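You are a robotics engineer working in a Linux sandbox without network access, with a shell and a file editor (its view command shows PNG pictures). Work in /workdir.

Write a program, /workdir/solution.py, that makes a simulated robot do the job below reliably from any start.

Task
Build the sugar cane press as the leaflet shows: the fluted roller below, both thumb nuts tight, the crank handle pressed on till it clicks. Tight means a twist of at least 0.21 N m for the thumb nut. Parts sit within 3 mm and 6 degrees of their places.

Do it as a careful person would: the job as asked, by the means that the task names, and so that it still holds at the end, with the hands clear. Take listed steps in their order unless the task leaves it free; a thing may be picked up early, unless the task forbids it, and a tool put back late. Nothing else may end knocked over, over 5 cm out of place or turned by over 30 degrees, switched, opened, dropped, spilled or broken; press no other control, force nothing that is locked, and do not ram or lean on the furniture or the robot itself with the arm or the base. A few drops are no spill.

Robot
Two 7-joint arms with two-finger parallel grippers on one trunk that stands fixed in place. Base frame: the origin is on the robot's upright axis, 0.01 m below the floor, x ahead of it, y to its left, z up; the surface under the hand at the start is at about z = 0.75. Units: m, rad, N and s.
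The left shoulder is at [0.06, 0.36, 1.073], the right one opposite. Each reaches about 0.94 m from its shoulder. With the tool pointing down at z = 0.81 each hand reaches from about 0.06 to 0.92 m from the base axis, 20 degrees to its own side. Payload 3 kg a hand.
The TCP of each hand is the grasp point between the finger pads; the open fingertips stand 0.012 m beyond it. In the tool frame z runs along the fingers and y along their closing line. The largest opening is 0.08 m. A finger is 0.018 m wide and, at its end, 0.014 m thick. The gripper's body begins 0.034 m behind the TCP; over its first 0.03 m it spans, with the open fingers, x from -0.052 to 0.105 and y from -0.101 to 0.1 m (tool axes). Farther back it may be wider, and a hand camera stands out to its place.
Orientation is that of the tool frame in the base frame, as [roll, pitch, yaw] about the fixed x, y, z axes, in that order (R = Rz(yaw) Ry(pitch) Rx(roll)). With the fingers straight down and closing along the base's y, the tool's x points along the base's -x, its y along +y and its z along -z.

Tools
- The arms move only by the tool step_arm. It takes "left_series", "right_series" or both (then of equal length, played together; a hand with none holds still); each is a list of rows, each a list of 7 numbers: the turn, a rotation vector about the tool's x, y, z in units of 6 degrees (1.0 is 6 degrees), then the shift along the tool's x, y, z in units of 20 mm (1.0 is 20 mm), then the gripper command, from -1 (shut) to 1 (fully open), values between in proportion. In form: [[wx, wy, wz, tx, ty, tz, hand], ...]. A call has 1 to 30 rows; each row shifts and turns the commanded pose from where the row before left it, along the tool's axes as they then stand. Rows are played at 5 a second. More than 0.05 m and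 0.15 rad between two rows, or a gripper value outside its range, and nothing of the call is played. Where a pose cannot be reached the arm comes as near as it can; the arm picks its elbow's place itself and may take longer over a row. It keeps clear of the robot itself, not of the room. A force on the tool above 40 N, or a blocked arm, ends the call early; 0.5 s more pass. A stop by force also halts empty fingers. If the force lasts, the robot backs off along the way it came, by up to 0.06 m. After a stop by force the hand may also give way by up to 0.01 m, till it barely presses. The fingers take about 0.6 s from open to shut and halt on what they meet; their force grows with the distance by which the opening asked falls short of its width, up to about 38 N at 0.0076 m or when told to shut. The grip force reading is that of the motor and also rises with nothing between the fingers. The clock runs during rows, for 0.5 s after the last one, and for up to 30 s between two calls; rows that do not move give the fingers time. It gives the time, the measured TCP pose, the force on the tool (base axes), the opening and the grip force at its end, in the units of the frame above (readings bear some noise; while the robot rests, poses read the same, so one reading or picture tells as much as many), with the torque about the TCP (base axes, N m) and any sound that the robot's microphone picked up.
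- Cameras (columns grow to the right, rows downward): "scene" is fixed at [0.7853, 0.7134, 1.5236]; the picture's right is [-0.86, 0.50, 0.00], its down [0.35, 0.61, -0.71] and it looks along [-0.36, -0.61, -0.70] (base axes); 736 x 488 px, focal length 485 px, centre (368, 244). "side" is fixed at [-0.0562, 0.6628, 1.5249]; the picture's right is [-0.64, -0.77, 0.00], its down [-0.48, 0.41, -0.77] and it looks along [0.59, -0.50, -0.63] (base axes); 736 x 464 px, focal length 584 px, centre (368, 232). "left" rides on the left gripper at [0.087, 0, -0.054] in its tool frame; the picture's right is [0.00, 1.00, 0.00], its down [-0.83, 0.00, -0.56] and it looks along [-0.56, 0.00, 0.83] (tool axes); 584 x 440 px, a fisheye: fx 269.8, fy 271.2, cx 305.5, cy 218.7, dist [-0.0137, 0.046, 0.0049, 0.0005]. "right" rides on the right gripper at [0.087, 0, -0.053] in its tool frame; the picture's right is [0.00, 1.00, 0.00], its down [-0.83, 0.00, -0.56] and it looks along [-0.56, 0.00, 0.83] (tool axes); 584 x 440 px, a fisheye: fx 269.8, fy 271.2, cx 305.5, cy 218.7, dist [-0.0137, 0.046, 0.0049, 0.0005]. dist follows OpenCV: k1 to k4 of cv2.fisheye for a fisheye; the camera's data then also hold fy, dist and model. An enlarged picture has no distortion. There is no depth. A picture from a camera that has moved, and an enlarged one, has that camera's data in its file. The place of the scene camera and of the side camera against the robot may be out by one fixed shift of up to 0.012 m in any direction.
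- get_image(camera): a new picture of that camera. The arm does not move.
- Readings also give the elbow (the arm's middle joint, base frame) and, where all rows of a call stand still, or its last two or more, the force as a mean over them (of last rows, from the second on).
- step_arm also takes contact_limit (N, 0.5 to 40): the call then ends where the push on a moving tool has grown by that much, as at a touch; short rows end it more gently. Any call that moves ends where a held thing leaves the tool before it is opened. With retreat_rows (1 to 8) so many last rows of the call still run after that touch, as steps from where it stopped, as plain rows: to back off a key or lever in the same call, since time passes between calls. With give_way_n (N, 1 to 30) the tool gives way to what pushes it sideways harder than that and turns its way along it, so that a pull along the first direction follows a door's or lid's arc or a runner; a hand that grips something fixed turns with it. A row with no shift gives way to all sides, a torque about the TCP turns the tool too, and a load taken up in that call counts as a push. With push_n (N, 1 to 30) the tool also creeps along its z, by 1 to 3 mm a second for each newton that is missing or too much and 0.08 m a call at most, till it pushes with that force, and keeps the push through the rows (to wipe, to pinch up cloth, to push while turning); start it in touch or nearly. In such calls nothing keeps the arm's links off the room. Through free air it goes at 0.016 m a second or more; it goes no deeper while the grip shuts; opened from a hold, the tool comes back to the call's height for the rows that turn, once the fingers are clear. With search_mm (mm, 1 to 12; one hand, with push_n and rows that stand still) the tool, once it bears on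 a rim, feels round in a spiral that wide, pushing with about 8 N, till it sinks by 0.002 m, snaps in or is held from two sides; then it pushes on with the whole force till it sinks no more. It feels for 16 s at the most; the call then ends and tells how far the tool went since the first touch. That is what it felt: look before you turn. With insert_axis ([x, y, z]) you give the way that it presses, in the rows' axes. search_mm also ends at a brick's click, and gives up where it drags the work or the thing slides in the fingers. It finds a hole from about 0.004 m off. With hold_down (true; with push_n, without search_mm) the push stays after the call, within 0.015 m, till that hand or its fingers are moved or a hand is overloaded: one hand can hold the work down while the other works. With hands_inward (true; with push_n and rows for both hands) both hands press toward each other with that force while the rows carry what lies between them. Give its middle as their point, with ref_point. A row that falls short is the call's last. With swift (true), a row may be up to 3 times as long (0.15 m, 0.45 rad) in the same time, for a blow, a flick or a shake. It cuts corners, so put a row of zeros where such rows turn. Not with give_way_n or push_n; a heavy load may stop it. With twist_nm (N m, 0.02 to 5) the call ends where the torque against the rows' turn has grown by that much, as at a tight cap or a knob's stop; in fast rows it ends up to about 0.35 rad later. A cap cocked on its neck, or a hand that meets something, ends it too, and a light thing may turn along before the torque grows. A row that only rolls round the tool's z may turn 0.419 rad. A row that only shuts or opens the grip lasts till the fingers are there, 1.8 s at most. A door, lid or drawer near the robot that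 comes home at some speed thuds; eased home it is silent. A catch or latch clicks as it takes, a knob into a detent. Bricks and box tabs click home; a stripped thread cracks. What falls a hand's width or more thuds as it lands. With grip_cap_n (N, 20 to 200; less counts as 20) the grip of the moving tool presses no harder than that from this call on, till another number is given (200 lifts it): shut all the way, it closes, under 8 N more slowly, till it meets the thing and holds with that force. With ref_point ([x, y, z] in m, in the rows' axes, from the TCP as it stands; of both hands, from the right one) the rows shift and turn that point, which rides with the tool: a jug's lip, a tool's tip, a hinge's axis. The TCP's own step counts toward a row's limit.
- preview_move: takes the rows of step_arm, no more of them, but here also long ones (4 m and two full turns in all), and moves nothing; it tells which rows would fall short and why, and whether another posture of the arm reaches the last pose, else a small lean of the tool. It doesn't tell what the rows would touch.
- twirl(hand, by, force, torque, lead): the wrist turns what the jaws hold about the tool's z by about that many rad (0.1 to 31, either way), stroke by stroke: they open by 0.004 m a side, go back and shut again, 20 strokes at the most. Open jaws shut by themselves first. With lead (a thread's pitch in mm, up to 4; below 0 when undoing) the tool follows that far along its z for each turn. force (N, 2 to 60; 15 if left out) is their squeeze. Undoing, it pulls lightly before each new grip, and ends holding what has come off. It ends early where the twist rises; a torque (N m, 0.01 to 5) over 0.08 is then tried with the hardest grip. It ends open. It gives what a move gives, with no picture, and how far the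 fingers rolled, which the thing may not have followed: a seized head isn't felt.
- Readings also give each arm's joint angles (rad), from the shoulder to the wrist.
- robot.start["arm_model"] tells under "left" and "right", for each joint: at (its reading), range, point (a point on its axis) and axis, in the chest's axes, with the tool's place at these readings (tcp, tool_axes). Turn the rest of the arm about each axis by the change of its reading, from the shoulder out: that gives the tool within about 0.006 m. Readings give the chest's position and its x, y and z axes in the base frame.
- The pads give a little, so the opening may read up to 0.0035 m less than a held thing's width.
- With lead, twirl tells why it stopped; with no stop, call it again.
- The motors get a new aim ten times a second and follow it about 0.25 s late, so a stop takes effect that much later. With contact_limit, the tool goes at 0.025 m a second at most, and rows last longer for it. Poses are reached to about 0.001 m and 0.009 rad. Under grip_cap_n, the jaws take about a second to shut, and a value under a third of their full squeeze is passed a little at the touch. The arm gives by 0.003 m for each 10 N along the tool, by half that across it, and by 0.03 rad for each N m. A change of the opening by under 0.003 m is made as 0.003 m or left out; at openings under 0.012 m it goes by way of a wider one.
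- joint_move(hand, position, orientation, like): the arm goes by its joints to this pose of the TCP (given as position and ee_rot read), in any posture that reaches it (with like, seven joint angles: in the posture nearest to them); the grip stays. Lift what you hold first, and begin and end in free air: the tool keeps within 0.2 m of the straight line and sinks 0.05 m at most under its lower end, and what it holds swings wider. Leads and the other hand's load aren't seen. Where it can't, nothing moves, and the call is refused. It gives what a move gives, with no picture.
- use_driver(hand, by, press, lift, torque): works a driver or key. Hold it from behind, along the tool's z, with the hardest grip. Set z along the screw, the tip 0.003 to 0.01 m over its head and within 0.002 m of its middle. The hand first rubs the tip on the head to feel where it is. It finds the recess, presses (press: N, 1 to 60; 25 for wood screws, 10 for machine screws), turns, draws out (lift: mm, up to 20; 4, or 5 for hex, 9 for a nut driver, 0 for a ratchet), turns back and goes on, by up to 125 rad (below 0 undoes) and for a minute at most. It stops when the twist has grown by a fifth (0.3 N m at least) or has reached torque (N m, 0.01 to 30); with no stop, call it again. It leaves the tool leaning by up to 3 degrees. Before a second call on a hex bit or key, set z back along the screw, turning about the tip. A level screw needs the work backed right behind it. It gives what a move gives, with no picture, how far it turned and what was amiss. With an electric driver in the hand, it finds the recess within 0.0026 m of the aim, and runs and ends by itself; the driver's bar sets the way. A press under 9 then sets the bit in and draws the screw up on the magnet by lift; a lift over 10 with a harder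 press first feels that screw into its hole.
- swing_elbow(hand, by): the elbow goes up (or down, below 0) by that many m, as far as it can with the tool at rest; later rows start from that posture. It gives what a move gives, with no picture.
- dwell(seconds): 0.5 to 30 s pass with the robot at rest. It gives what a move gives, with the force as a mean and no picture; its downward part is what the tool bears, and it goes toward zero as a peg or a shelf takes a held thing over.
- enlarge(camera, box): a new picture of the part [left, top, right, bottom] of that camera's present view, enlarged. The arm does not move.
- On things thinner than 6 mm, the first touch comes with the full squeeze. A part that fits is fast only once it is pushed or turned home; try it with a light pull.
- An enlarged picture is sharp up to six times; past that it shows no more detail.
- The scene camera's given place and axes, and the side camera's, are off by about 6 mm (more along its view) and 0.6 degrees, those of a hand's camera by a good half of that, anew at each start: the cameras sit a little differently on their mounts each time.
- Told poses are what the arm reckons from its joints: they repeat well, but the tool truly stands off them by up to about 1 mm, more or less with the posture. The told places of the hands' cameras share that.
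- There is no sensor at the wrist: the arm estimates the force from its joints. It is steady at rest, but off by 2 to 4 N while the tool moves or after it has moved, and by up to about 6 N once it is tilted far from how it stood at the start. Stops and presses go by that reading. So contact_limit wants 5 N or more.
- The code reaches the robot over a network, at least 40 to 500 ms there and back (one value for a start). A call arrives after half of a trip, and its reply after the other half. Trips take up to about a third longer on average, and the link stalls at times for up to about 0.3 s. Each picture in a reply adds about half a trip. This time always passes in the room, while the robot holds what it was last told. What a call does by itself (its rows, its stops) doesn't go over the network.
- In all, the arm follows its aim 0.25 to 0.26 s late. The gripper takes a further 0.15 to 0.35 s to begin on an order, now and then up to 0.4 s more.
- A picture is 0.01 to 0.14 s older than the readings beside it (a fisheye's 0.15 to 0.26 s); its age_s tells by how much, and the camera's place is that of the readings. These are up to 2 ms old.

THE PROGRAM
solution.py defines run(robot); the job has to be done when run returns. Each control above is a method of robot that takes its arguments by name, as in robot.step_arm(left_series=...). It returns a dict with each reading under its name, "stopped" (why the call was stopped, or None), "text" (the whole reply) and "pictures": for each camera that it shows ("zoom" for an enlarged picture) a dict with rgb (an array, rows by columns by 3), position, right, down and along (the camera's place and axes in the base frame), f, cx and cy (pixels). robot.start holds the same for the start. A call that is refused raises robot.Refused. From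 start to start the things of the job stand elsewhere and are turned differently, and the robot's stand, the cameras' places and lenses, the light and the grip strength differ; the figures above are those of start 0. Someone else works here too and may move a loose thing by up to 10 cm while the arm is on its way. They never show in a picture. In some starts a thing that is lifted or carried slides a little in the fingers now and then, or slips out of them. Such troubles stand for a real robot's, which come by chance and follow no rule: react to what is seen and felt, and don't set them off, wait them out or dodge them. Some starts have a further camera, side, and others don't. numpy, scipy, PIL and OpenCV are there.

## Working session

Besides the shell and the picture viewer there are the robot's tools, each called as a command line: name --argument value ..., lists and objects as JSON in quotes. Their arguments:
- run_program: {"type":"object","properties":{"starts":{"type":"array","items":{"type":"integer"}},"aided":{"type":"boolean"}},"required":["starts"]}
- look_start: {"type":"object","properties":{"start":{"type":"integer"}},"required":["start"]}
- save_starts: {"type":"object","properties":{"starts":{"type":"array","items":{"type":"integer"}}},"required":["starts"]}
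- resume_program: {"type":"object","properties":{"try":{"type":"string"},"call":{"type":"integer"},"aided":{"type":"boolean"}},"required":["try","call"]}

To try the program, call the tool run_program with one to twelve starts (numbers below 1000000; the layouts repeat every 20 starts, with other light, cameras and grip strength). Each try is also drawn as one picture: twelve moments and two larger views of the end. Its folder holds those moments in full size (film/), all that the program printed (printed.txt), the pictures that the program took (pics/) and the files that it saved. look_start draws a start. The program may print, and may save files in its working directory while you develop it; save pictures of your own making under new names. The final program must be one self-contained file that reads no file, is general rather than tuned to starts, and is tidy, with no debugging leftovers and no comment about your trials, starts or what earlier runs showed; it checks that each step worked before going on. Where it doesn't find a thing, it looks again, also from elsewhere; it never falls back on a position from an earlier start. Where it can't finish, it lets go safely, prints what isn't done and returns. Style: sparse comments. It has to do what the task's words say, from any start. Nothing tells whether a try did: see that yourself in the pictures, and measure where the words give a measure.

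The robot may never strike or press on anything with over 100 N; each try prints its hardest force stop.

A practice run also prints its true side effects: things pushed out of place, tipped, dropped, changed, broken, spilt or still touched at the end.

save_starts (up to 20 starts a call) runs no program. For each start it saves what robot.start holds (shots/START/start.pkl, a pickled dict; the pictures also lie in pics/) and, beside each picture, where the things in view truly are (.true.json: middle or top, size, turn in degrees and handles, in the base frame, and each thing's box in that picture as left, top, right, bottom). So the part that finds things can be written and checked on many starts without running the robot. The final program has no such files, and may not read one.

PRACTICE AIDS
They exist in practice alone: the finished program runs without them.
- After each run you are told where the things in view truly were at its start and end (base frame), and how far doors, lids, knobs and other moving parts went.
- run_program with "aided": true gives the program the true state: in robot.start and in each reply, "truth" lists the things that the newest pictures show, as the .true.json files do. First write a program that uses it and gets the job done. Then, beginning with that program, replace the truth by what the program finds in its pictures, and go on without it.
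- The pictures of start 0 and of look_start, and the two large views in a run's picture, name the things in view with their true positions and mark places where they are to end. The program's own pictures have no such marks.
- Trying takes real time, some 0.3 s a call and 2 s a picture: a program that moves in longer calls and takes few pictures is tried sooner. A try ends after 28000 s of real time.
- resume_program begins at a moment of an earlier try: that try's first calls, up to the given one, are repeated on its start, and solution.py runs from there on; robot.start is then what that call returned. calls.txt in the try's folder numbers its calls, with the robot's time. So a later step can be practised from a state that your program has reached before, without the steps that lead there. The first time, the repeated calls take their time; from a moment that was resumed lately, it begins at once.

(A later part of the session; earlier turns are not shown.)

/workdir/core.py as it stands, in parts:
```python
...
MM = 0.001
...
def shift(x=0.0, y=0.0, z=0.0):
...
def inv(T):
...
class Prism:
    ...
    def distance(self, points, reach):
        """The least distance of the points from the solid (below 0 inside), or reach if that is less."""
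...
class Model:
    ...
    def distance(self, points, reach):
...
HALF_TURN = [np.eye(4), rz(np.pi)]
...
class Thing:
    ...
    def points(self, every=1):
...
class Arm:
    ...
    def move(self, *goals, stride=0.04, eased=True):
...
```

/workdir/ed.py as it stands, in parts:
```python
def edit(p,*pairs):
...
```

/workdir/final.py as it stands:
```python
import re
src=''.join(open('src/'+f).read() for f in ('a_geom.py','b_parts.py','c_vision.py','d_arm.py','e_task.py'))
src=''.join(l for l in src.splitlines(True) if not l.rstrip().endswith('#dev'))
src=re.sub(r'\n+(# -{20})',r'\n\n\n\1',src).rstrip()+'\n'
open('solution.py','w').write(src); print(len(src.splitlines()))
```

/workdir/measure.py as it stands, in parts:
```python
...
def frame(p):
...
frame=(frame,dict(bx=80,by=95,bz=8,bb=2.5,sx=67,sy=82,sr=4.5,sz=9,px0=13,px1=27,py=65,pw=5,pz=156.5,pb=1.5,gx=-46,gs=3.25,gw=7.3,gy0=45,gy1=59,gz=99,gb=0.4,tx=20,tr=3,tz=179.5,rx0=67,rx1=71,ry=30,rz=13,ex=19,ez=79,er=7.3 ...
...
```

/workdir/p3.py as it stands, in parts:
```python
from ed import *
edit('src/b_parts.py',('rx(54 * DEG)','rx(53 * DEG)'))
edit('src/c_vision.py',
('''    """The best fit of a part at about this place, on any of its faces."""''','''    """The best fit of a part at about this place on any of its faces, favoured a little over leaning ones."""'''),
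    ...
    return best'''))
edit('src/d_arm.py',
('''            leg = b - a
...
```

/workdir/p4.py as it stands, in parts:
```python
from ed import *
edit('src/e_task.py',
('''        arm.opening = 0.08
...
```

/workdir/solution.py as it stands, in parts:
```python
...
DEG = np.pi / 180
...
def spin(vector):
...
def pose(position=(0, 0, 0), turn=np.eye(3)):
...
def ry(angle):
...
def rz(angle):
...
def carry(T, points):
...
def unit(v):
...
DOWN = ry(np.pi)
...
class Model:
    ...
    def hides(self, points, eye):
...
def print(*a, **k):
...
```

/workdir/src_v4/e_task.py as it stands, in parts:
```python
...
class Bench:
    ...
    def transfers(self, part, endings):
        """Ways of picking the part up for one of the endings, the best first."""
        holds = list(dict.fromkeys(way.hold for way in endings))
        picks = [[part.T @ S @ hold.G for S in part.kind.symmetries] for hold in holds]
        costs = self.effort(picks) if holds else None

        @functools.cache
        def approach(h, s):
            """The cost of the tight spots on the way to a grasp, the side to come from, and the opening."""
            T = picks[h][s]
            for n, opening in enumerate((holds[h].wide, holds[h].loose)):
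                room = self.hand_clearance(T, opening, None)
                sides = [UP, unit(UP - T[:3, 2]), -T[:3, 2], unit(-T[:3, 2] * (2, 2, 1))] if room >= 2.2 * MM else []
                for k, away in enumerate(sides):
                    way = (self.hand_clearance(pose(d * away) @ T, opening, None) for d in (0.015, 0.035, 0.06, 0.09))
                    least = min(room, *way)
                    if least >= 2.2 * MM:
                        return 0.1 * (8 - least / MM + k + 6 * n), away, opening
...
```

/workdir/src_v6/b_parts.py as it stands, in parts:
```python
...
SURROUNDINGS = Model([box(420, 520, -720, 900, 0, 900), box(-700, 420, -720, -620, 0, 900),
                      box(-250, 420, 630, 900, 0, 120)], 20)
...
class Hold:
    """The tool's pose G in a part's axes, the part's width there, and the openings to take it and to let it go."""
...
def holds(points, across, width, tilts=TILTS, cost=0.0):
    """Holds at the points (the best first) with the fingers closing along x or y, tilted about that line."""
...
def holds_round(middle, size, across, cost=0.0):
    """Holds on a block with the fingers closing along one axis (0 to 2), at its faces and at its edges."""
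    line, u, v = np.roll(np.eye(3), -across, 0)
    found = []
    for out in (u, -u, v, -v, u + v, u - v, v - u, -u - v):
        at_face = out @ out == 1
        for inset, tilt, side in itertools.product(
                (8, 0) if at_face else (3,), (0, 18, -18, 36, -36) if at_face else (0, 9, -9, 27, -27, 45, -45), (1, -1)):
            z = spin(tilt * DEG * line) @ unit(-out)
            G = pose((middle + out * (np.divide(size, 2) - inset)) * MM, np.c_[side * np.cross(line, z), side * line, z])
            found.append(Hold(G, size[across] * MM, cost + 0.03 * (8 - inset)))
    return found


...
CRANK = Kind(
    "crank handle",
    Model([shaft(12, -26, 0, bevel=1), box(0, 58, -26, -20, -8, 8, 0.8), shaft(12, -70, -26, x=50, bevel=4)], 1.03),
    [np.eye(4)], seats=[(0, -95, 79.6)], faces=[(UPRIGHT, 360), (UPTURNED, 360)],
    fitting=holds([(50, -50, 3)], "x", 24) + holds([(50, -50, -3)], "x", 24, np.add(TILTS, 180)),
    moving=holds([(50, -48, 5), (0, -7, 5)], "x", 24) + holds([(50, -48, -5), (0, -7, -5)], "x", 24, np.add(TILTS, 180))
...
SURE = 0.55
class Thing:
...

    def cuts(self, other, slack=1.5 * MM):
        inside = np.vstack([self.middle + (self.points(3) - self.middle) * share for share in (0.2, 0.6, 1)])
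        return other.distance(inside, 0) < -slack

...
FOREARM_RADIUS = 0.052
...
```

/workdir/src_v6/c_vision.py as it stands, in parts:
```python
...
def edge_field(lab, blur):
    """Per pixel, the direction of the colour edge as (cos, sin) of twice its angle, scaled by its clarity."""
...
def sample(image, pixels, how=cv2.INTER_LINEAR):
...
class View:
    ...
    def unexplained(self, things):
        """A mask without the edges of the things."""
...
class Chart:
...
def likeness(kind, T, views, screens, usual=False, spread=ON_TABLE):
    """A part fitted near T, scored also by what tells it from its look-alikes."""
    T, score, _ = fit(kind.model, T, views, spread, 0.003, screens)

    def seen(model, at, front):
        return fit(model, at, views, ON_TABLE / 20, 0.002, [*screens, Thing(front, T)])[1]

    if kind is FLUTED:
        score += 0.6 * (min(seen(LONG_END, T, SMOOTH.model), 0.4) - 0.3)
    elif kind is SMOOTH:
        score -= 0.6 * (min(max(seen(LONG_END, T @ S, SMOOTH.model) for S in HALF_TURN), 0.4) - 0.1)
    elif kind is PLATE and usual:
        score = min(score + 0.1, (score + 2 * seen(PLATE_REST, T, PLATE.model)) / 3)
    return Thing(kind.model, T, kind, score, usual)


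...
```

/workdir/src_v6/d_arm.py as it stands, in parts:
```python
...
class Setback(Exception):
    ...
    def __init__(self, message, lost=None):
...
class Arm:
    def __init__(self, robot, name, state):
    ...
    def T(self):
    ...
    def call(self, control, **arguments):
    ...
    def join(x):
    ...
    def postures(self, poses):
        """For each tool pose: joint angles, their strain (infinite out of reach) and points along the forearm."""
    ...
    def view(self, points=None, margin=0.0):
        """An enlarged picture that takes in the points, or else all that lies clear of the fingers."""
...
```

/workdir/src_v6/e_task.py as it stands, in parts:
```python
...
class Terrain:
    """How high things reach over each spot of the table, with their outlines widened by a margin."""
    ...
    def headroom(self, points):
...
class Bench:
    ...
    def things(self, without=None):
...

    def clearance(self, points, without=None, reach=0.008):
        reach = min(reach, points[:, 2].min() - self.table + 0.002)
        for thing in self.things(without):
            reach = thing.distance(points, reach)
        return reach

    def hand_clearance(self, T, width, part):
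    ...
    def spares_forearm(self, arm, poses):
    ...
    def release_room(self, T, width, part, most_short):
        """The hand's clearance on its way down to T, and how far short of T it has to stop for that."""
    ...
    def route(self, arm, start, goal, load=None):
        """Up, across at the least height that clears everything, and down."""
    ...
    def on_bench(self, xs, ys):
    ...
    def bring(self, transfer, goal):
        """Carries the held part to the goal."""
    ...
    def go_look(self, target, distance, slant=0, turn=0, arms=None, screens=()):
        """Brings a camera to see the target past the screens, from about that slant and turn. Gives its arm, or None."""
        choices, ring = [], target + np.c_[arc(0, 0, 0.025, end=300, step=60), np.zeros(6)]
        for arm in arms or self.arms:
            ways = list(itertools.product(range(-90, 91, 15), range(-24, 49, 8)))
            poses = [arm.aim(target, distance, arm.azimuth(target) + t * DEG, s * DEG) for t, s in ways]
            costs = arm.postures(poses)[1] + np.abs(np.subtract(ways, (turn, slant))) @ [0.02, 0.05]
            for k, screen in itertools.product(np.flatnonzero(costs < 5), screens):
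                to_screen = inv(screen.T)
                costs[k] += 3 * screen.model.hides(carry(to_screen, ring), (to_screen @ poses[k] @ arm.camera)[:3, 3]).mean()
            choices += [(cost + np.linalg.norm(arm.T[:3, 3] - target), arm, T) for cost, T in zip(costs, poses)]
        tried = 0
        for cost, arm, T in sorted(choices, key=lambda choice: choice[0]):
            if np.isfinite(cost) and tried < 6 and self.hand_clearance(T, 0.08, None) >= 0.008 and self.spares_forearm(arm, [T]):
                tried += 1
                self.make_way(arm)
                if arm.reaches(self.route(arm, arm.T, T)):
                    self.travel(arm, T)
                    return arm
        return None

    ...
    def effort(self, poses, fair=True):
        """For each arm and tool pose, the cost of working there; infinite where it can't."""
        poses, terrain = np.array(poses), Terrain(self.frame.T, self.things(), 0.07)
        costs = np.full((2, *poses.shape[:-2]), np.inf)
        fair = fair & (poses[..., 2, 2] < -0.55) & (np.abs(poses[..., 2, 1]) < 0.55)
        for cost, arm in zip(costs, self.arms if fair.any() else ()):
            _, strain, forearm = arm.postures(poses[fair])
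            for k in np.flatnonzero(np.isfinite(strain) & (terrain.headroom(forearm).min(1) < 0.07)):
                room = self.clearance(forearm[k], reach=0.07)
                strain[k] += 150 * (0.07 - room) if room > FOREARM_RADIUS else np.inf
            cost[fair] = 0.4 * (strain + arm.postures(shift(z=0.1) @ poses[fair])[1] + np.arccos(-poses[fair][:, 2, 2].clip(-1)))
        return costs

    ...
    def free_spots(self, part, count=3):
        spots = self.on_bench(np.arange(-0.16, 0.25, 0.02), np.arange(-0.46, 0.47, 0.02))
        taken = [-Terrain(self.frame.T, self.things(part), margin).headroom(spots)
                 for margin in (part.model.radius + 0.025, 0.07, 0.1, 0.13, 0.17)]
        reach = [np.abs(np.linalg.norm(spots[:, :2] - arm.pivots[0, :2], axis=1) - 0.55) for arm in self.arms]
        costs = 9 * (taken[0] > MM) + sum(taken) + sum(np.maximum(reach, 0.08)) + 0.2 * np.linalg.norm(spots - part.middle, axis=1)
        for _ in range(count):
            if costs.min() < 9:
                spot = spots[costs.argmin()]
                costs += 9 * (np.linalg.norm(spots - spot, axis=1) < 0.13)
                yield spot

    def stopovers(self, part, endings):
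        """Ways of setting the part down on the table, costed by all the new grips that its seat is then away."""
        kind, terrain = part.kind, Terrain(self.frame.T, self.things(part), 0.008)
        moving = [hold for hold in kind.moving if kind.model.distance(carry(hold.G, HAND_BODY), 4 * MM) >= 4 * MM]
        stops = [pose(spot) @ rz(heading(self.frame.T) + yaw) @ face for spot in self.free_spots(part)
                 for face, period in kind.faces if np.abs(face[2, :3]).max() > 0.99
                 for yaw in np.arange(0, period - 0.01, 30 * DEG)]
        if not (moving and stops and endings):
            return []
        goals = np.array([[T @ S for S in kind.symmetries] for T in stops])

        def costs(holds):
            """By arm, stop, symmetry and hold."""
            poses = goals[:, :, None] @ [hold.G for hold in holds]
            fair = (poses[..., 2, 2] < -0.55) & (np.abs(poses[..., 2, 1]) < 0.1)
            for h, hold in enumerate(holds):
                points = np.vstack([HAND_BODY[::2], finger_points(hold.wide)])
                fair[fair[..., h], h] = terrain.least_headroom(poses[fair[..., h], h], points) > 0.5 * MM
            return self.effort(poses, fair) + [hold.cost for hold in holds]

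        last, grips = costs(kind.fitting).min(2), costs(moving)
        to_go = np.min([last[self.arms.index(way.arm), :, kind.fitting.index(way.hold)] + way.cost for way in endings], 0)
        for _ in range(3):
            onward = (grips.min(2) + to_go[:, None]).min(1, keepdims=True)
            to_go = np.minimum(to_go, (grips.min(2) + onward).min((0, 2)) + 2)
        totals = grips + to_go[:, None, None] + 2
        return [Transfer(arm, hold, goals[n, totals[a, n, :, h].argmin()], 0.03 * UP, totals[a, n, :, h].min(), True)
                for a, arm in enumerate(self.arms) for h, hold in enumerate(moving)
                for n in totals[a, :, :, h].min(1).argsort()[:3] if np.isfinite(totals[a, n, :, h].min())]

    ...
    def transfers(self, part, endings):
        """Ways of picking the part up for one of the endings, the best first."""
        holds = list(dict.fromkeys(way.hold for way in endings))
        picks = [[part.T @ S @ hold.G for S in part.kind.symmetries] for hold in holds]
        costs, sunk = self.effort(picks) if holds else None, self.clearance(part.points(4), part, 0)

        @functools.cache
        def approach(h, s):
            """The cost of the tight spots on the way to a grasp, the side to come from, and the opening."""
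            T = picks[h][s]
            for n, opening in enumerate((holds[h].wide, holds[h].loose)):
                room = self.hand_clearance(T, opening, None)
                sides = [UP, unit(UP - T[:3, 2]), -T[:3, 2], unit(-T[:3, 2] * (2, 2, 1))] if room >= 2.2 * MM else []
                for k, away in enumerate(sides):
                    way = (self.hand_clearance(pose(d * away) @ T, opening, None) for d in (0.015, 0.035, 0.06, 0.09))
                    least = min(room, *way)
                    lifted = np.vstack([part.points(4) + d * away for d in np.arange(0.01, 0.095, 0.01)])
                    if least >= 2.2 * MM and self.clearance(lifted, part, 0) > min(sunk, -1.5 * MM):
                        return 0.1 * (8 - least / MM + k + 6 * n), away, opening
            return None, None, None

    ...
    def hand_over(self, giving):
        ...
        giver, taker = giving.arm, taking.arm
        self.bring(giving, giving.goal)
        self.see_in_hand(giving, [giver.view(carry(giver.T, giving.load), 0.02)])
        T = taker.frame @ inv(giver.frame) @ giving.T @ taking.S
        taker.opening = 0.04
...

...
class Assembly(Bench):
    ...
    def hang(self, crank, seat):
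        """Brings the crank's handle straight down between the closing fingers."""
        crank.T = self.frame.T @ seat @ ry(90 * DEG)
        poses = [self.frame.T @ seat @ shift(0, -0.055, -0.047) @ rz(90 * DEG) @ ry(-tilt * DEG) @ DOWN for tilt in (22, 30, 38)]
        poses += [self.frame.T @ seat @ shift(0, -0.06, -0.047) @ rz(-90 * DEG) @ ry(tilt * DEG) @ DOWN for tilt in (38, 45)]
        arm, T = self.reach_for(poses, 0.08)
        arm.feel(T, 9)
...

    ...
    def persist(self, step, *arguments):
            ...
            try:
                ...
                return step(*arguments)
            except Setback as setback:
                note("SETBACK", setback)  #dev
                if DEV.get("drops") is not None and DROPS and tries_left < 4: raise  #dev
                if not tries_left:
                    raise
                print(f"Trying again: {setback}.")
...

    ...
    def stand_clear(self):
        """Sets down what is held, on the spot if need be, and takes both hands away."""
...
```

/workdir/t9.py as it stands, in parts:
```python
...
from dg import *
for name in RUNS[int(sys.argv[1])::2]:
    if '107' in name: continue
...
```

```bash
cd /workdir && cat > /tmp/e1.py <<'E'
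from ed import *
edit('src/c_vision.py',
 ("SMOOTH.model), 0.4) - 0.3)","SMOOTH.model), 0.4) - 0.2)"),
 ("for S in HALF_TURN), 0.4) - 0.1)","for S in HALF_TURN), 0.4) - 0.2)"))
edit('src/e_task.py',
 ("""        costs, sunk = self.effort(picks) if holds else None, self.clearance(part.points(4), part, 0)

""","""        costs = self.effort(picks) if holds else None

        def overlap(points):
            return -min(thing.distance(points, 0) for thing in self.things(part) if thing.model is not part.kind.rest)

"""),
 ("if least >= 2.2 * MM and self.clearance(lifted, part, 0) > min(sunk, -1.5 * MM):",
  "if least >= 2.2 * MM and overlap(lifted) < max(overlap(part.points(4)), 1.5 * MM):"),
 ("        self.bring(giving, giving.goal)\n",
  "        giver.move(*self.route(giver, shift(z=0.12) @ giver.T, giving.goal @ inv(giving.held), giving.load), stride=0.025)\n"))
E
python3 /tmp/e1.py 2>&1 || PYTHONPATH=. python3 /tmp/e1.py; python3 mk.py 12; python3 t16.py 037_start236 911; nproc; ls runs | wc -l
```

```text
right feed plate [0. 0. 1.] 0.024 [681. 118. 841.  -0.   0.   0. 108.] [ 678. -165.  892.    0.    0.    0.   92.]
fe:R0.7
2
119
```

```bash
cd /workdir && sed -i 's/^for name in RUNS\[int/for name in [r for r in RUNS if r[:3] in sys.argv[2:]][int/' t9.py && (OMP_NUM_THREADS=1 python3 t9.py 0 035 036 037 > /tmp/a.txt 2>&1 & OMP_NUM_THREADS=1 python3 t9.py 1 035 036 037 > /tmp/b.txt 2>&1; wait); sort /tmp/a.txt /tmp/b.txt | cut -c1-200
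```

```text
181 10s missing [] low ['smoot 0.74', 'crank 0.71', 'flute 0.65'] extra [] new [] 337
183 11s missing [] low ['short 0.76', 'crank 0.75', 'short 0.74'] extra [] new [] 336
185 10s missing [] low ['short 0.73', 'tall  0.72', 'feed  0.68'] extra [] new [] 337
187 9s missing [] low ['smoot 0.75', 'crank 0.73', 'short 0.66'] extra [] new [] 338
189 10s missing [] low ['short 0.74', 'short 0.74', 'feed  0.61'] extra [] new [] 343
191 10s missing [] low ['tall  0.76', 'short 0.76', 'tall  0.75'] extra [] new [] 346
193 10s missing [] low ['tall  0.75', 'tall  0.70', 'short 0.65'] extra [] new [] 343
195 10s missing [] low ['short 0.75', 'crank 0.75', 'short 0.70'] extra [] new [] 346
197 10s missing [] low ['short 0.72', 'feed  0.69', 'short 0.64'] extra [] new [] 348
199 9s missing [] low ['short 0.64', 'short 0.63', 'tall  0.60'] extra [] new [] 346
200 10s missing [] low ['tall  0.78', 'short 0.76', 'short 0.73'] extra [] new [] 348
202 10s missing [] low ['flute 0.71', 'crank 0.69', 'smoot 0.63'] extra [] new [] 346
204 9s missing [] low ['short 0.77', 'smoot 0.77', 'short 0.75'] extra ['juice 0.51'] new [] 348
206 10s missing [] low ['tall  0.78', 'tall  0.78', 'crank 0.77'] extra [] new [] 346
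208 9s missing [] low ['short 0.77', 'short 0.76', 'tall  0.76'] extra [] new [] 348
210 9s missing [] low ['short 0.69', 'short 0.63', 'tall  0.62'] extra [] new [] 346
212 9s missing [] low ['short 0.70', 'short 0.70', 'tall  0.66'] extra [] new [] 348
214 10s missing [] low ['smoot 0.76', 'short 0.73', 'crank 0.69'] extra [] new [] 346
216 9s missing [] low ['crank 0.70', 'tall  0.66', 'short 0.60'] extra [] new [] 348
218 9s missing [] low ['short 0.66', 'tall  0.65', 'short 0.63'] extra [] new [] 350
220 10s missing [] low ['short 0.77', 'short 0.75', 'smoot 0.74'] extra [] new [] 348
222 10s missing [] low ['tall  0.73', 'short 0.72', 'short 0.70'] extra [] new [] 350
224 9s missing [] low ['short 0.76', 'crank 0.72', 'short 0.72'] extra [] new [] 348
226 10s missing [] low ['tall  0.79', 'tall  0.79', 'short 0.77'] extra [] new [] 350
228 10s missing [] low ['thumb 0.78', 'short 0.75', 'short 0.75'] extra [] new [] 350
230 10s missing [] low ['short 0.73', 'short 0.70', 'crank 0.66'] extra [] new [] 350
232 9s missing [] low ['short 0.72', 'short 0.72', 'tall  0.72'] extra [] new [] 350
234 10s missing [] low ['short 0.74', 'feed  0.71', 'crank 0.69'] extra [] new [] 350
236 10s missing [] low ['crank 0.74', 'short 0.73', 'short 0.71'] extra [] new [] 350
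238 9s missing [] low ['short 0.77', 'short 0.76', 'tall  0.74'] extra [] new [] 351
```

```bash
cd /workdir && cat src/a_geom.py; python3 final.py; awk 'length>130{print FNR": "length}' solution.py | tr '\n' ' '; echo; awk 'length>120' solution.py | wc -l
```

```text
"""Builds the sugar cane press in the leaflet's order, guided by edge models of its parts."""
import contextlib
import dataclasses
import functools
import heapq
import itertools

import cv2
import numpy as np
from scipy.ndimage import maximum_filter1d
from scipy.optimize import least_squares
from scipy.spatial.transform import Rotation

MM = 0.001
DEG = np.pi / 180


# ---------------------------------------------------------------- poses

def spin(vector):
    return Rotation.from_rotvec(vector).as_matrix()


def spin_of(matrix):
    return Rotation.from_matrix(matrix).as_rotvec()


def pose(position=(0, 0, 0), turn=np.eye(3)):
    T = np.eye(4)
    T[:3, :3], T[:3, 3] = turn, position
    return T


def shift(x=0.0, y=0.0, z=0.0):
    return pose((x, y, z))


def rx(angle):
    return pose(turn=spin((angle, 0, 0)))


def ry(angle):
    return pose(turn=spin((0, angle, 0)))


def rz(angle):
    return pose(turn=spin((0, 0, angle)))


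def inv(T):
    return pose(-T[:3, :3].T @ T[:3, 3], T[:3, :3].T)


def carry(T, points):
    return np.asarray(points) @ T[:3, :3].T + T[:3, 3]


def nudged(T, step):
    """T shifted by step[:3] and turned by step[3:] about its own origin, both in the outer axes."""
    return pose(T[:3, 3] + step[:3], spin(step[3:]) @ T[:3, :3])


def offset(A, B):
    """The nudge that takes A to B."""
    return np.r_[B[:3, 3] - A[:3, 3], spin_of(B[:3, :3] @ A[:3, :3].T)]


def apart(A, B):
    step = offset(A, B)
    return np.linalg.norm(step[:3]), np.linalg.norm(step[3:])


def heading(T):
    return np.arctan2(T[1, 0], T[0, 0])


def levelled(T):
    return pose(T[:3, 3]) @ rz(heading(T))


def unit(v):
    return v / np.maximum(np.linalg.norm(v, axis=-1, keepdims=True), 1e-12)


def dot(a, b):
    return np.einsum("...i,...i->...", a, b)


UP = np.array([0, 0, 1.0])
DOWN = ry(np.pi)


# ---------------------------------------------------------------- solid models

class Prism:
    """Outlines (mm; holes run clockwise) drawn out along one axis."""

    def __init__(self, loops, lo, hi, axis=2, bevel=0.0):
        self.loops = [np.asarray(loop, float) * MM for loop in loops]
        self.lo, self.hi = sorted((lo * MM, hi * MM))
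        self.bevel = bevel * MM
        self.order = [(axis + 1) % 3, (axis + 2) % 3, axis]
        self.corner = np.vstack(self.loops)
        self.side = np.vstack([np.roll(loop, -1, 0) - loop for loop in self.loops])
        self.least, self.most = self.corner.min(0), self.corner.max(0)

    def edges(self, spacing):
        """Rows of point, tangent, the two faces' normals, smoothness and bevel."""
        rows, up, back = [], np.array([0, 0, 1.0]), np.argsort(self.order)

        def add(a, b, at, n1, n2, smooth):
            for t in at:
                vectors = (a + t * (b - a), unit(b - a), n1, n2)
                rows.append(np.r_[np.concatenate([v[back] for v in vectors]), smooth, self.bevel * (not smooth)])

        def spread(length):
            n = max(1, round(length / spacing))
            return (np.arange(n) + 0.5) / n

        for loop in self.loops:
            sides = np.roll(loop, -1, 0) - loop
            normals = unit(np.c_[sides[:, 1], -sides[:, 0], 0 * sides[:, 0]])
            for i, (a, side, normal) in enumerate(zip(loop, sides, normals)):
                length = np.linalg.norm(side)
                smooth = normal @ normals[i - 1] > 0.9
                if not smooth or i % max(1, round(spacing / length)) == 0:
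                    for z, cap in ((self.lo, -up), (self.hi, up)):
                        add(np.r_[a, z], np.r_[a + side, z], spread(length), normal, cap, False)
                if sides[i - 1] @ normal[:2] > 0:
                    add(np.r_[a, self.lo], np.r_[a, self.hi], spread(self.hi - self.lo), normal, normals[i - 1], smooth)
        return np.array(rows)

    def crossings(self, start, way):
        gap = self.corner - start[:, None]
        det = way[:, None, 0] * self.side[:, 1] - way[:, None, 1] * self.side[:, 0] + 1e-20
        t = (gap[..., 0] * self.side[:, 1] - gap[..., 1] * self.side[:, 0]) / det
        s = (gap[..., 0] * way[:, None, 1] - gap[..., 1] * way[:, None, 0]) / det
        return ((t > 0) & (t < 1) & (s >= 0) & (s < 1)).sum(1)

    def encloses(self, flat):
        return self.crossings(flat, np.tile([1.0, 0.37], (len(flat), 1))) % 2 == 1

    def blocks(self, a, b):
        """Whether each segment from a to b passes through the solid."""
        way = (b - a)[:, self.order]
        a = a[:, self.order]
        ends = (np.array([[self.lo], [self.hi]]) - a[:, 2]) / (way[:, 2] + 1e-15)
        t0, t1 = np.maximum(ends.min(0), 0), np.minimum(ends.max(0), 1)
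        p, q = a[:, :2] + t0[:, None] * way[:, :2], a[:, :2] + t1[:, None] * way[:, :2]
        hit = (t0 < t1) & (np.maximum(p, q) > self.least).all(1) & (np.minimum(p, q) < self.most).all(1)
        if hit.any():
            hit[hit] = (self.crossings(p[hit], (q - p)[hit]) > 0) | self.encloses(p[hit])
        return hit

    def distance(self, points, reach):
        """The least distance of the points from the solid (below 0 inside), or reach if that is less."""
        p = points[:, self.order]
        along = np.maximum(self.lo - p[:, 2], p[:, 2] - self.hi)
        near = (along < reach) & (np.maximum(self.least - p[:, :2], p[:, :2] - self.most).max(1) < reach)
        if not near.any():
            return reach
        flat, along = p[near, :2], along[near]
        gap = flat[:, None] - self.corner
        t = np.clip(dot(gap, self.side) / dot(self.side, self.side), 0, 1)
        across = np.linalg.norm(gap - t[..., None] * self.side, axis=2).min(1) * (1 - 2 * self.encloses(flat))
        outside = np.hypot(np.maximum(along, 0), np.maximum(across, 0))
        return min(reach, (outside + np.minimum(np.maximum(along, across), 0)).min())


def arc(u, v, radius, start=0.0, end=352.5, step=7.5):
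    angles = np.linspace(start, end, round(abs(end - start) / step) + 1) * DEG
    return list(zip(u + radius * np.cos(angles), v + radius * np.sin(angles)))


def rect(u0, u1, v0, v1):
    (u0, u1), (v0, v1) = sorted((u0, u1)), sorted((v0, v1))
    return [(u0, v0), (u1, v0), (u1, v1), (u0, v1)]


def rounded(u, v, radius):
    corners = ((1, 1), (-1, 1), (-1, -1), (1, -1))
    return [p for k, (a, b) in enumerate(corners)
            for p in arc(a * (u - radius), b * (v - radius), radius, 90 * k, 90 * k + 90, 15)]


def box(x0, x1, y0, y1, z0, z1, bevel=0.0):
    return Prism([rect(x0, x1, y0, y1)], z0, z1, bevel=bevel)


def disc(x, y, radius, z0, z1, bevel=0.0):
    return Prism([arc(x, y, radius)], z0, z1, bevel=bevel)


def shaft(radius, y0, y1, x=0.0, bevel=0.0):
    return Prism([arc(0, x, radius)], y0, y1, axis=1, bevel=bevel)


class Model:
    """A union of prisms, with points along its edges; the true edges may stray from these by rough (mm)."""

    def __init__(self, solids, spacing=2.03, rough=0.3):
        self.solids, self.shells, self.rough = solids, [], rough * MM
        rows = []
        for solid in solids:
            edges = solid.edges(spacing * MM)
            point, n1, n2 = edges[:, :3], edges[:, 6:9], edges[:, 9:12]
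            self.shells.append(point)
            buried = np.zeros(len(edges), bool)
            for probe in (point + (n1 - 0.5 * n2) * 0.2 * MM, point + (n2 - 0.5 * n1) * 0.2 * MM):
                for other in solids:
                    if other is not solid:
                        buried |= other.blocks(probe, probe + 1e-7)
            rows.append(edges[~buried])
        rows = np.vstack(rows)
        self.point, self.tangent, self.n1, self.n2 = (rows[:, k:k + 3] for k in (0, 3, 6, 9))
        self.smooth, self.bevel = rows[:, 12] > 0, rows[:, 13:]
        self.middle = (self.point.min(0) + self.point.max(0)) / 2
        self.heart = (self.shells[0].min(0) + self.shells[0].max(0)) / 2
        self.radius = np.linalg.norm(self.point - self.middle, axis=1).max()

    def standing(self, turn):
        return shift(z=-carry(turn, self.point)[:, 2].min()) @ turn

    def hides(self, points, eye):
        hidden = np.zeros(len(points), bool)
        for solid in self.solids:
            hidden[~hidden] = solid.blocks(points[~hidden], eye[None])
        return hidden

    def outline(self, eye):
        """Index, place and is-a-silhouette of the edge points that can be seen from eye."""
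        sight = unit(eye - self.point)
        f1, f2 = dot(self.n1, sight), dot(self.n2, sight)
        rim = (f1 > 0) != (f2 > 0)
        index = np.flatnonzero(rim | (~self.smooth & (np.minimum(f1, f2) > 0.06)))
        both = self.n1[index] + self.n2[index]
        free = ~self.hides(self.point[index] + both * 0.05 * MM, eye)
        index, both = index[free], both[free]
        out = unit(np.cross(self.tangent[index], sight[index]))
        out = np.where(rim[index, None], out * np.sign(dot(out, both))[:, None], unit(both))
        return index, self.point[index] + self.bevel[index] * (out - both), rim[index]

    def distance(self, points, reach):
        points = points[np.linalg.norm(points - self.middle, axis=1) < self.radius + max(reach, 0)]
        for solid in self.solids if len(points) else ():
            reach = solid.distance(points, reach)
        return reach


1921
312: 132 1241: 134 1242: 131 1454: 131 
30
```

```bash
cd /workdir && awk 'length>120{print FNR": "$0}' solution.py
```

```text
312:     return [Hold(pose(np.multiply(point, MM)) @ rz(yaw * DEG) @ ry(tilt * DEG) @ DOWN, width * MM, cost + 0.1 * ((k + 1) // 2) ** 2)
323:                 (8, 0) if at_face else (3,), (0, 18, -18, 36, -36) if at_face else (0, 9, -9, 27, -27, 45, -45), (1, -1)):
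325:             G = pose((middle + out * (np.divide(size, 2) - inset)) * MM, np.c_[side * np.cross(line, z), side * line, z])
340:     def __init__(self, name, model, symmetries, seats, faces, fitting, moving, stages, play=0.35, short=0, rest=None, raised=0):
361:     moving=holds([(x, 39.4, 22) for x in (0, 22, -22, 44, -44)], "y", 3) + holds([(63.6, y, 22) for y in (0, 20, -20)], "x", 3),
383:     HALF_TURN, seats=[(0, 65, 133), (0, -65, 133)], faces=[(UPRIGHT, 180), (ON_SIDE, 360), (ON_END, 360), (UPTURNED, 180)],
474: FOREARM = np.array([(0, -8), (0, 22), (0, 52), (0, 82), (45, 82), (90, 76), (135, 66), (180, 45), (220, 10), (270, 0)]) * MM
686:             field = cv2.pyrDown(edge_field(sample(view.lab, pixels), 1.0) * sample(view.unexplained(known), pixels)[..., None])
887:             if len(tried) < 24 / len(guesses) and sum(np.linalg.norm(guess.middle - place) < 0.04 for place in tried) < 4:
975:         return np.stack(pivots, 1), np.stack(axes, 1), turn @ self.rest_tool[:3, 3] + place, turn @ self.rest_tool[:3, :3]
1045:             self.call("joint_move", hand=self.name, position=goal[:3, 3].tolist(), like=self.postures([goal])[0][0].tolist(),
1069:             wiggle = np.r_[3 * MM * (np.array(axis) + np.cross(axis, [np.cos(2.4 * k), np.sin(2.4 * k), np.sin(2.4 * k)])),
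1107:     """An arm takes a part, turned by its symmetry S, to its seat, onto a face on the table, or onward to the other hand.
1151:                 patches += [(top, points[points[:, 2] > top - 0.02, :2]) for top in np.arange(points[:, 2].max(), 0, -0.02)]
1238:         tight, terrain, broad = (Terrain(self.frame.T, self.things(), margin) for margin in (0.004, 0.016, FOREARM_RADIUS))
1241:         bends = [a + t * (b - a) for t in (0.2, 0.5, 0.8)] + list(self.on_bench((-0.16, -0.1, 0, 0.12), np.arange(-0.3, 0.31, 0.075)))
1242:         bends = [arm.join(np.r_[bend[:2], self.table + 0.1, (a + share * (b - a))[3:]]) for bend in bends for share in (0, 0.5, 1)]
1271:         """Brings a camera to see the target past the screens, from about that slant and turn. Gives its arm, or None."""
1279:                 costs[k] += 3 * screen.model.hides(carry(to_screen, ring), (to_screen @ poses[k] @ arm.camera)[:3, 3]).mean()
1283:             if np.isfinite(cost) and tried < 6 and self.hand_clearance(T, 0.08, None) >= 0.008 and self.spares_forearm(arm, [T]):
1381:         known = [thing for thing in self.things() if thing.model is not SURROUNDINGS and (not thing.kind or thing.score > SURE)]
1430:             cost[fair] = 0.4 * (strain + arm.postures(shift(z=0.1) @ poses[fair])[1] + np.arccos(-poses[fair][:, 2, 2].clip(-1)))
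1439:         goals = [self.frame.T @ seat @ ry(roll * DEG) for roll in ((0, 20, -20, 180, 160, 200) if kind is CRANK else (0,))]
1454:         costs = 9 * (taken[0] > MM) + sum(taken) + sum(np.maximum(reach, 0.08)) + 0.2 * np.linalg.norm(spots - part.middle, axis=1)
1482:         to_go = np.min([last[self.arms.index(way.arm), :, kind.fitting.index(way.hold)] + way.cost for way in endings], 0)
1654:         giver.move(*self.route(giver, shift(z=0.12) @ giver.T, giving.goal @ inv(giving.held), giving.load), stride=0.025)
1678:         """Choices of transfers: straight to the seat, by the other hand, by the table, and clearing a neighbour away."""
1730:             room, short = self.release_room(self.frame.T @ seat @ inv(transfer.held), transfer.hold.loose, None, kind.short)
1818:         poses = [self.frame.T @ seat @ shift(0, -0.055, -0.047) @ rz(90 * DEG) @ ry(-tilt * DEG) @ DOWN for tilt in (22, 30, 38)]
1819:         poses += [self.frame.T @ seat @ shift(0, -0.06, -0.047) @ rz(-90 * DEG) @ ry(tilt * DEG) @ DOWN for tilt in (38, 45)]
```

```bash
cd /workdir && cat > /tmp/e2.py <<'E'
from ed import *
edit('src/b_parts.py',
 ("""    return [Hold(pose(np.multiply(point, MM)) @ rz(yaw * DEG) @ ry(tilt * DEG) @ DOWN, width * MM, cost + 0.1 * ((k + 1) // 2) ** 2)
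            for k, point in enumerate(points) for yaw in {"x": (90, 270), "y": (0, 180)}[across] for tilt in tilts]
""","""    yaws = {"x": (90, 270), "y": (0, 180)}[across]
    turns = [rz(yaw * DEG) @ ry(tilt * DEG) @ DOWN for yaw in yaws for tilt in tilts]
    return [Hold(pose(np.multiply(point, MM)) @ turn, width * MM, cost + 0.1 * ((k + 1) // 2) ** 2)
            for k, point in enumerate(points) for turn in turns]
"""),
 ("""        at_face = out @ out == 1
        for inset, tilt, side in itertools.product(
                (8, 0) if at_face else (3,), (0, 18, -18, 36, -36) if at_face else (0, 9, -9, 27, -27, 45, -45), (1, -1)):
            z = spin(tilt * DEG * line) @ unit(-out)
            G = pose((middle + out * (np.divide(size, 2) - inset)) * MM, np.c_[side * np.cross(line, z), side * line, z])
""","""        at_face = out @ out == 1
        insets, tilts = ((8, 0), (0, 18, -18, 36, -36)) if at_face else ((3,), (0, 9, -9, 27, -27, 45, -45))
        for inset, tilt, y in itertools.product(insets, tilts, (line, -line)):
            z = spin(tilt * DEG * line) @ unit(-out)
            G = pose((middle + out * (np.divide(size, 2) - inset)) * MM, np.c_[np.cross(y, z), y, z])
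"""),
 ("""    def __init__(self, name, model, symmetries, seats, faces, fitting, moving, stages, play=0.35, short=0, rest=None, raised=0):
""","""    def __init__(self, name, model, symmetries, seats, faces, fitting, moving, stages,
                 play=0.35, short=0, rest=None, raised=0):
"""),
 ("""(0, 22, -22, 44, -44)], "y", 3) + holds(""","""(0, 22, -22, 44, -44)], "y", 3)
    + holds("""),
 ("""seats=[(0, 65, 133), (0, -65, 133)], faces=""","""seats=[(0, 65, 133), (0, -65, 133)],
    faces="""),
 ("""FOREARM = np.array([(0, -8), (0, 22), (0, 52), (0, 82), (45, 82), (90, 76), (135, 66), (180, 45), (220, 10), (270, 0)]) * MM""",
  """FOREARM = np.array([(0, -8), (0, 22), (0, 52), (0, 82),
                    (45, 82), (90, 76), (135, 66), (180, 45), (220, 10), (270, 0)]) * MM"""))
edit('src/c_vision.py',
 ("""            field = cv2.pyrDown(edge_field(sample(view.lab, pixels), 1.0) * sample(view.unexplained(known), pixels)[..., None])
""","""            unexplained = sample(view.unexplained(known), pixels)
            field = cv2.pyrDown(edge_field(sample(view.lab, pixels), 1.0) * unexplained[..., None])
"""),
 ("""            if len(tried) < 24 / len(guesses) and sum(np.linalg.norm(guess.middle - place) < 0.04 for place in tried) < 4:
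""","""            nearby = sum(np.linalg.norm(guess.middle - place) < 0.04 for place in tried)
            if len(tried) < 24 / len(guesses) and nearby < 4:
"""))
edit('src/d_arm.py',
 ("""        return np.stack(pivots, 1), np.stack(axes, 1), turn @ self.rest_tool[:3, 3] + place, turn @ self.rest_tool[:3, :3]
""","""        tcp = turn @ self.rest_tool[:3, 3] + place
        return np.stack(pivots, 1), np.stack(axes, 1), tcp, turn @ self.rest_tool[:3, :3]
"""),
 ("""            self.call("joint_move", hand=self.name, position=goal[:3, 3].tolist(), like=self.postures([goal])[0][0].tolist(),
                      orientation=Rotation.from_matrix(goal[:3, :3]).as_euler("xyz").tolist())
""","""            self.call("joint_move", hand=self.name, position=goal[:3, 3].tolist(),
                      orientation=Rotation.from_matrix(goal[:3, :3]).as_euler("xyz").tolist(),
                      like=self.postures([goal])[0][0].tolist())
"""),
 ("""            wiggle = np.r_[3 * MM * (np.array(axis) + np.cross(axis, [np.cos(2.4 * k), np.sin(2.4 * k), np.sin(2.4 * k)])),
                           0, 0, 0.02 * (-1) ** k]
""","""            aside = np.cross(axis, [np.cos(2.4 * k), np.sin(2.4 * k), np.sin(2.4 * k)])
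            wiggle = np.r_[3 * MM * (axis + aside), 0, 0, 0.02 * (-1) ** k]
"""))
edit('src/e_task.py',
 ('''"""An arm takes a part, turned by its symmetry S, to its seat, onto a face on the table, or onward to the other hand.''',
  '''"""An arm takes a part, turned by its symmetry S, to its seat, to the table, or onward to the other hand.'''),
 ("""                patches += [(top, points[points[:, 2] > top - 0.02, :2]) for top in np.arange(points[:, 2].max(), 0, -0.02)]
""","""                for top in np.arange(points[:, 2].max(), 0, -0.02):
                    patches.append((top, points[points[:, 2] > top - 0.02, :2]))
"""),
 ("""        tight, terrain, broad = (Terrain(self.frame.T, self.things(), margin) for margin in (0.004, 0.016, FOREARM_RADIUS))
""","""        tight, terrain, broad = map(self.terrain, (0.004, 0.016, FOREARM_RADIUS))
"""),
 ("""    def clearance(self, points, without=None, reach=0.008):
""","""    def terrain(self, margin, without=None):
        return Terrain(self.frame.T, self.things(without), margin)

    def clearance(self, points, without=None, reach=0.008):
"""),
 ("np.array(poses), Terrain(self.frame.T, self.things(), 0.07)","np.array(poses), self.terrain(0.07)"),
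 ("""        taken = [-Terrain(self.frame.T, self.things(part), margin).headroom(spots)
""","""        taken = [-self.terrain(margin, part).headroom(spots)
"""),
 ("part.kind, Terrain(self.frame.T, self.things(part), 0.008)","part.kind, self.terrain(0.008, part)"),
 ("""        bends = [a + t * (b - a) for t in (0.2, 0.5, 0.8)] + list(self.on_bench((-0.16, -0.1, 0, 0.12), np.arange(-0.3, 0.31, 0.075)))
        bends = [arm.join(np.r_[bend[:2], self.table + 0.1, (a + share * (b - a))[3:]]) for bend in bends for share in (0, 0.5, 1)]
""","""        places = [a + t * (b - a) for t in (0.2, 0.5, 0.8)]
        places += list(self.on_bench((-0.16, -0.1, 0, 0.12), np.arange(-0.3, 0.31, 0.075)))
        bends = [arm.join(np.r_[place[:2], self.table + 0.1, (a + share * (b - a))[3:]])
                 for place in places for share in (0, 0.5, 1)]
"""),
 ('''"""Brings a camera to see the target past the screens, from about that slant and turn. Gives its arm, or None."""''',
  '''"""Brings a camera to see the target past the screens, from about that side. Gives its arm, or None."""'''),
 ("""                to_screen = inv(screen.T)
                costs[k] += 3 * screen.model.hides(carry(to_screen, ring), (to_screen @ poses[k] @ arm.camera)[:3, 3]).mean()
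""","""                costs[k] += 3 * screen.hides(ring, (poses[k] @ arm.camera)[:3, 3]).mean()
"""),
 ("""            if np.isfinite(cost) and tried < 6 and self.hand_clearance(T, 0.08, None) >= 0.008 and self.spares_forearm(arm, [T]):
""","""            if np.isinf(cost) or tried == 6:
                break
            if self.hand_clearance(T, 0.08, None) >= 0.008 and self.spares_forearm(arm, [T]):
"""),
 ("""        known = [thing for thing in self.things() if thing.model is not SURROUNDINGS and (not thing.kind or thing.score > SURE)]
""","""        known = [thing for thing in self.things()
                 if thing.model is not SURROUNDINGS and (not thing.kind or thing.score > SURE)]
"""),
 ("""            cost[fair] = 0.4 * (strain + arm.postures(shift(z=0.1) @ poses[fair])[1] + np.arccos(-poses[fair][:, 2, 2].clip(-1)))
""","""            lean = np.arccos(-poses[fair][:, 2, 2].clip(-1))
            cost[fair] = 0.4 * (strain + arm.postures(shift(z=0.1) @ poses[fair])[1] + lean)
"""),
 ("""        goals = [self.frame.T @ seat @ ry(roll * DEG) for roll in ((0, 20, -20, 180, 160, 200) if kind is CRANK else (0,))]
""","""        rolls = (0, 20, -20, 180, 160, 200) if kind is CRANK else (0,)
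        goals = [self.frame.T @ seat @ ry(roll * DEG) for roll in rolls]
"""),
 ("""        costs = 9 * (taken[0] > MM) + sum(taken) + sum(np.maximum(reach, 0.08)) + 0.2 * np.linalg.norm(spots - part.middle, axis=1)
""","""        distance = np.linalg.norm(spots - part.middle, axis=1)
        costs = 9 * (taken[0] > MM) + sum(taken) + sum(np.maximum(reach, 0.08)) + 0.2 * distance
"""),
 ("""        to_go = np.min([last[self.arms.index(way.arm), :, kind.fitting.index(way.hold)] + way.cost for way in endings], 0)
""","""        to_go = np.min([last[self.arms.index(way.arm), :, kind.fitting.index(way.hold)] + way.cost
                        for way in endings], 0)
"""),
 ("""        giver.move(*self.route(giver, shift(z=0.12) @ giver.T, giving.goal @ inv(giving.held), giving.load), stride=0.025)
""","""        route = self.route(giver, shift(z=0.12) @ giver.T, giving.goal @ inv(giving.held), giving.load)
        giver.move(*route, stride=0.025)
"""),
 ('''"""Choices of transfers: straight to the seat, by the other hand, by the table, and clearing a neighbour away."""''',
  '''"""Choices of transfers: straight to the seat, by the other hand, by the table, or moving a neighbour."""'''),
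 ("""            room, short = self.release_room(self.frame.T @ seat @ inv(transfer.held), transfer.hold.loose, None, kind.short)
""","""            home = self.frame.T @ seat @ inv(transfer.held)
            room, short = self.release_room(home, transfer.hold.loose, None, kind.short)
"""),
 ("""        crank.T = self.frame.T @ seat @ ry(90 * DEG)
        poses = [self.frame.T @ seat @ shift(0, -0.055, -0.047) @ rz(90 * DEG) @ ry(-tilt * DEG) @ DOWN for tilt in (22, 30, 38)]
        poses += [self.frame.T @ seat @ shift(0, -0.06, -0.047) @ rz(-90 * DEG) @ ry(tilt * DEG) @ DOWN for tilt in (38, 45)]
""","""        hub = self.frame.T @ seat
        crank.T = hub @ ry(90 * DEG)
        poses = [hub @ shift(0, -0.055, -0.047) @ rz(90 * DEG) @ ry(-tilt * DEG) @ DOWN for tilt in (22, 30, 38)]
        poses += [hub @ shift(0, -0.06, -0.047) @ rz(-90 * DEG) @ ry(tilt * DEG) @ DOWN for tilt in (38, 45)]
"""),
 ("""    except Setback as setback:
        print(f"Giving up: {setback}.")
    finally:
        job.stand_clear()
        print(f"Not done: {', '.join(kind.name for kind, _ in steps)}." if steps else "The press is built.")""",
  """    except Exception as trouble:
        print(f"Giving up: {trouble}.")
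    job.stand_clear()
    print(f"Not done: {', '.join(kind.name for kind, _ in steps)}." if steps else "The press is built.")"""))
edit('src/b_parts.py',
 ("""    def cuts(self, other""","""    def hides(self, points, eye):
        return self.model.hides(carry(inv(self.T), points), carry(inv(self.T), eye))

    def cuts(self, other"""))
edit('src/c_vision.py',
 ("""            to_screen = inv(screen.T)
            seen[seen] = ~screen.model.hides(carry(to_screen, points[seen]), carry(to_screen, self.T[:3, 3]))
""","""            seen[seen] = ~screen.hides(points[seen], self.T[:3, 3])
"""))
E
PYTHONPATH=. python3 /tmp/e2.py && python3 mk.py 12 && python3 final.py && awk 'length>120{print FNR": "$0}' solution.py; (OMP_NUM_THREADS=1 python3 lay.py 0 1 2 3 4 5 6 7 8 9 > /tmp/a.txt 2>&1 & OMP_NUM_THREADS=1 python3 lay.py 10 11 12 13 14 15 16 17 18 19 > /tmp/b.txt 2>&1; wait); cat /tmp/a.txt /tmp/b.txt | cut -c1-200; python3 t9.py 0 036
```

```text
1947
0 ju:R0.5 fl:L0.2 ta:R0.4 ta:L1.4 sm:R0.0 sh:R0.4 sh:L0.5 to:R0.3 th:R0.6 th:R0.8 fe:L0.8 cr:L0.3
1 ju:R0.9 fl:R1.0 ta:L0.3 ta:R0.3 sm:R0.3 sh:L0.5 sh:L0.7 to:R0.6 th:R0.8 th:R0.8 fe:L0.7 cr:R1.0
2 ju:R0.8 fl:R0.5 ta:L0.4 ta:L(ta)2.3>R0.3 sm:R0.1 sh:R0.4 sh:L0.6 to:R0.3 th:R0.8 th:R0.8 fe:R0.7 cr:L0.5
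3 ju:R0.8 fl:R0.5 ta:L0.3 ta:R0.3 sm:R0.3 sh:R0.4 sh:L0.5 to:R0.3 th:R0.8 th:R0.8 fe:L0.7 cr:R0.8
4 ju:R0.7 fl:R0.6 ta:L(ta)2.5>L0.3 13s ta:L(ta)2.6>R0.3 8s sm:R0.2 sh:L0.4 sh:L0.6 to:R0.3 th:R0.6 th:R0.8 fe:R0.7 cr:R0.8
5 ju:L0.9 fl:L0.2 ta:R0.4 ta:R0.3 sm:L0.1 sh:R0.4 sh:R(sh)2.9>R0.4 11s to:L0.7 th:R0.6 th:R0.8 fe:L0.7 cr:L0.7
6 ju:R0.8 fl:L0.2 ta:L0.4 ta:L0.3 sm:L0.3 sh:R0.4 sh:R0.6 to:L0.3 th:R0.5 th:R0.8 fe:L0.7 cr:L(cr)2.9>R0.4 11s
7 ju:R0.7 fl:R0.6 ta:L0.3 ta:R0.3 sm:R0.2 sh:L0.4 sh:R0.6 to:R0.7 th:R0.8 th:R0.8 fe:R0.7 cr:R0.9
8 ju:L0.7 fl:R0.3 ta:L0.3 ta:R0.3 sm:R0.0 sh:L0.4 sh:L0.8 to:R0.5 th:R0.8 th:R(th)3.2>R0.4 9s fe:L0.7 cr:R0.8
9 ju:R0.3 fl:R0.2 ta:L0.3 ta:R0.3 sm:R0.0 sh:L0.4 sh:R0.4 to:R0.4 th:R0.6 th:R0.8 fe:R0.7 cr:R0.6
10 ju:R0.7 fl:R0.3 ta:L0.3 ta:R0.3 sm:R0.0 sh:R0.4 sh:L0.5 to:R0.3 th:R0.4 th:R0.8 fe:L0.7 cr:R0.8
11 ju:R0.9 fl:R0.7 ta:L0.3 ta:L0.4 sm:R0.2 sh:L0.4 sh:L(sh)2.5>L0.4 11s to:R0.3 th:R0.8 th:R0.8 fe:R0.7 cr:R0.8
12 ju:R0.8 fl:R0.5 ta:L0.5 ta:L0.4 sm:R0.1 sh:R0.4 sh:L0.5 to:R0.3 th:R0.9 th:R1.1 fe:R0.7 cr:R0.9
13 ju:R0.7 fl:R0.6 ta:L0.5 ta:R0.3 sm:R0.1 sh:L0.5 sh:R(sh)2.5>R0.4 11s to:R0.3 th:R0.4 th:R0.8 fe:L0.7 cr:R0.9
14 ju:R0.6 fl:R0.3 ta:L0.3 ta:R0.3 sm:R0.0 sh:L0.4 sh:L0.9 to:R0.3 th:R0.7 th:R0.8 fe:L0.7 cr:R0.7
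15 ju:L0.7 fl:R1.5 ta:L0.3 ta:R0.3 sm:R0.5 sh:L0.4 sh:L0.6 to:R0.4 th:R0.7 th:R0.8 fe:R0.7 cr:L1.2
16 ju:R0.8 fl:R0.2 ta:R0.3 ta:R(ta)3.4>R0.3 sm:R0.4 sh:R0.5 sh:R0.5 to:L(to)2.9>R0.3 th:R0.6 th:R0.8 fe:R0.7 cr:R0.5
17 ju:R0.8 fl:R0.9 ta:L0.4 ta:R0.6 sm:R0.3 sh:L0.5 sh:R0.6 to:R0.5 th:R0.6 th:R0.8 fe:R0.7 cr:L0.3
18 ju:R0.6 fl:R0.6 ta:L0.3 ta:L0.4 sm:R0.2 sh:L0.4 sh:R0.6 to:R0.3 th:R0.6 th:R1.5 fe:R0.7 cr:R0.9
19 ju:R0.8 fl:R0.9 ta:L0.4 ta:R0.3 sm:R0.3 sh:R0.5 sh:L0.8 to:R(to)2.3>R0.3 th:R0.6 th:R1.2 fe:R0.7 cr:R1.0
200 9s missing [] low ['tall  0.78', 'short 0.76', 'short 0.73'] extra [] new [] 333
204 9s missing [] low ['short 0.77', 'smoot 0.77', 'short 0.75'] extra ['juice 0.51'] new [] 341
208 9s missing [] low ['short 0.77', 'short 0.76', 'tall  0.76'] extra [] new [] 341
212 9s missing [] low ['short 0.70', 'short 0.70', 'tall  0.66'] extra [] new [] 341
216 9s missing [] low ['crank 0.70', 'tall  0.66', 'short 0.60'] extra [] new [] 341
```

```bash
cd /workdir && rm -rf src_v7 && cp -r src src_v7 && python3 final.py && grep -c -E "note\(|snap\(|DEV|chaos|#dev" solution.py; tail -20 solution.py; df -h /workdir | tail -1
```

```text
1947
0
            with contextlib.suppress(Setback):
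                self.park(arm)


def clicked(reply):
    return any(word in str(reply.get("heard")) for word in ("snap", "click"))


def run(robot):
    job = Assembly(robot)
    steps = [(kind, seat) for kind in ORDER for seat in kind.seats]
    try:
        job.persist(job.survey)
        while steps:
            job.install(*steps[0])
            del steps[0]
    except Exception as trouble:
        print(f"Giving up: {trouble}.")
    job.stand_clear()
    print(f"Not done: {', '.join(kind.name for kind, _ in steps)}." if steps else "The press is built.")
/dev/vda        252G   11G   72G  13% /
```

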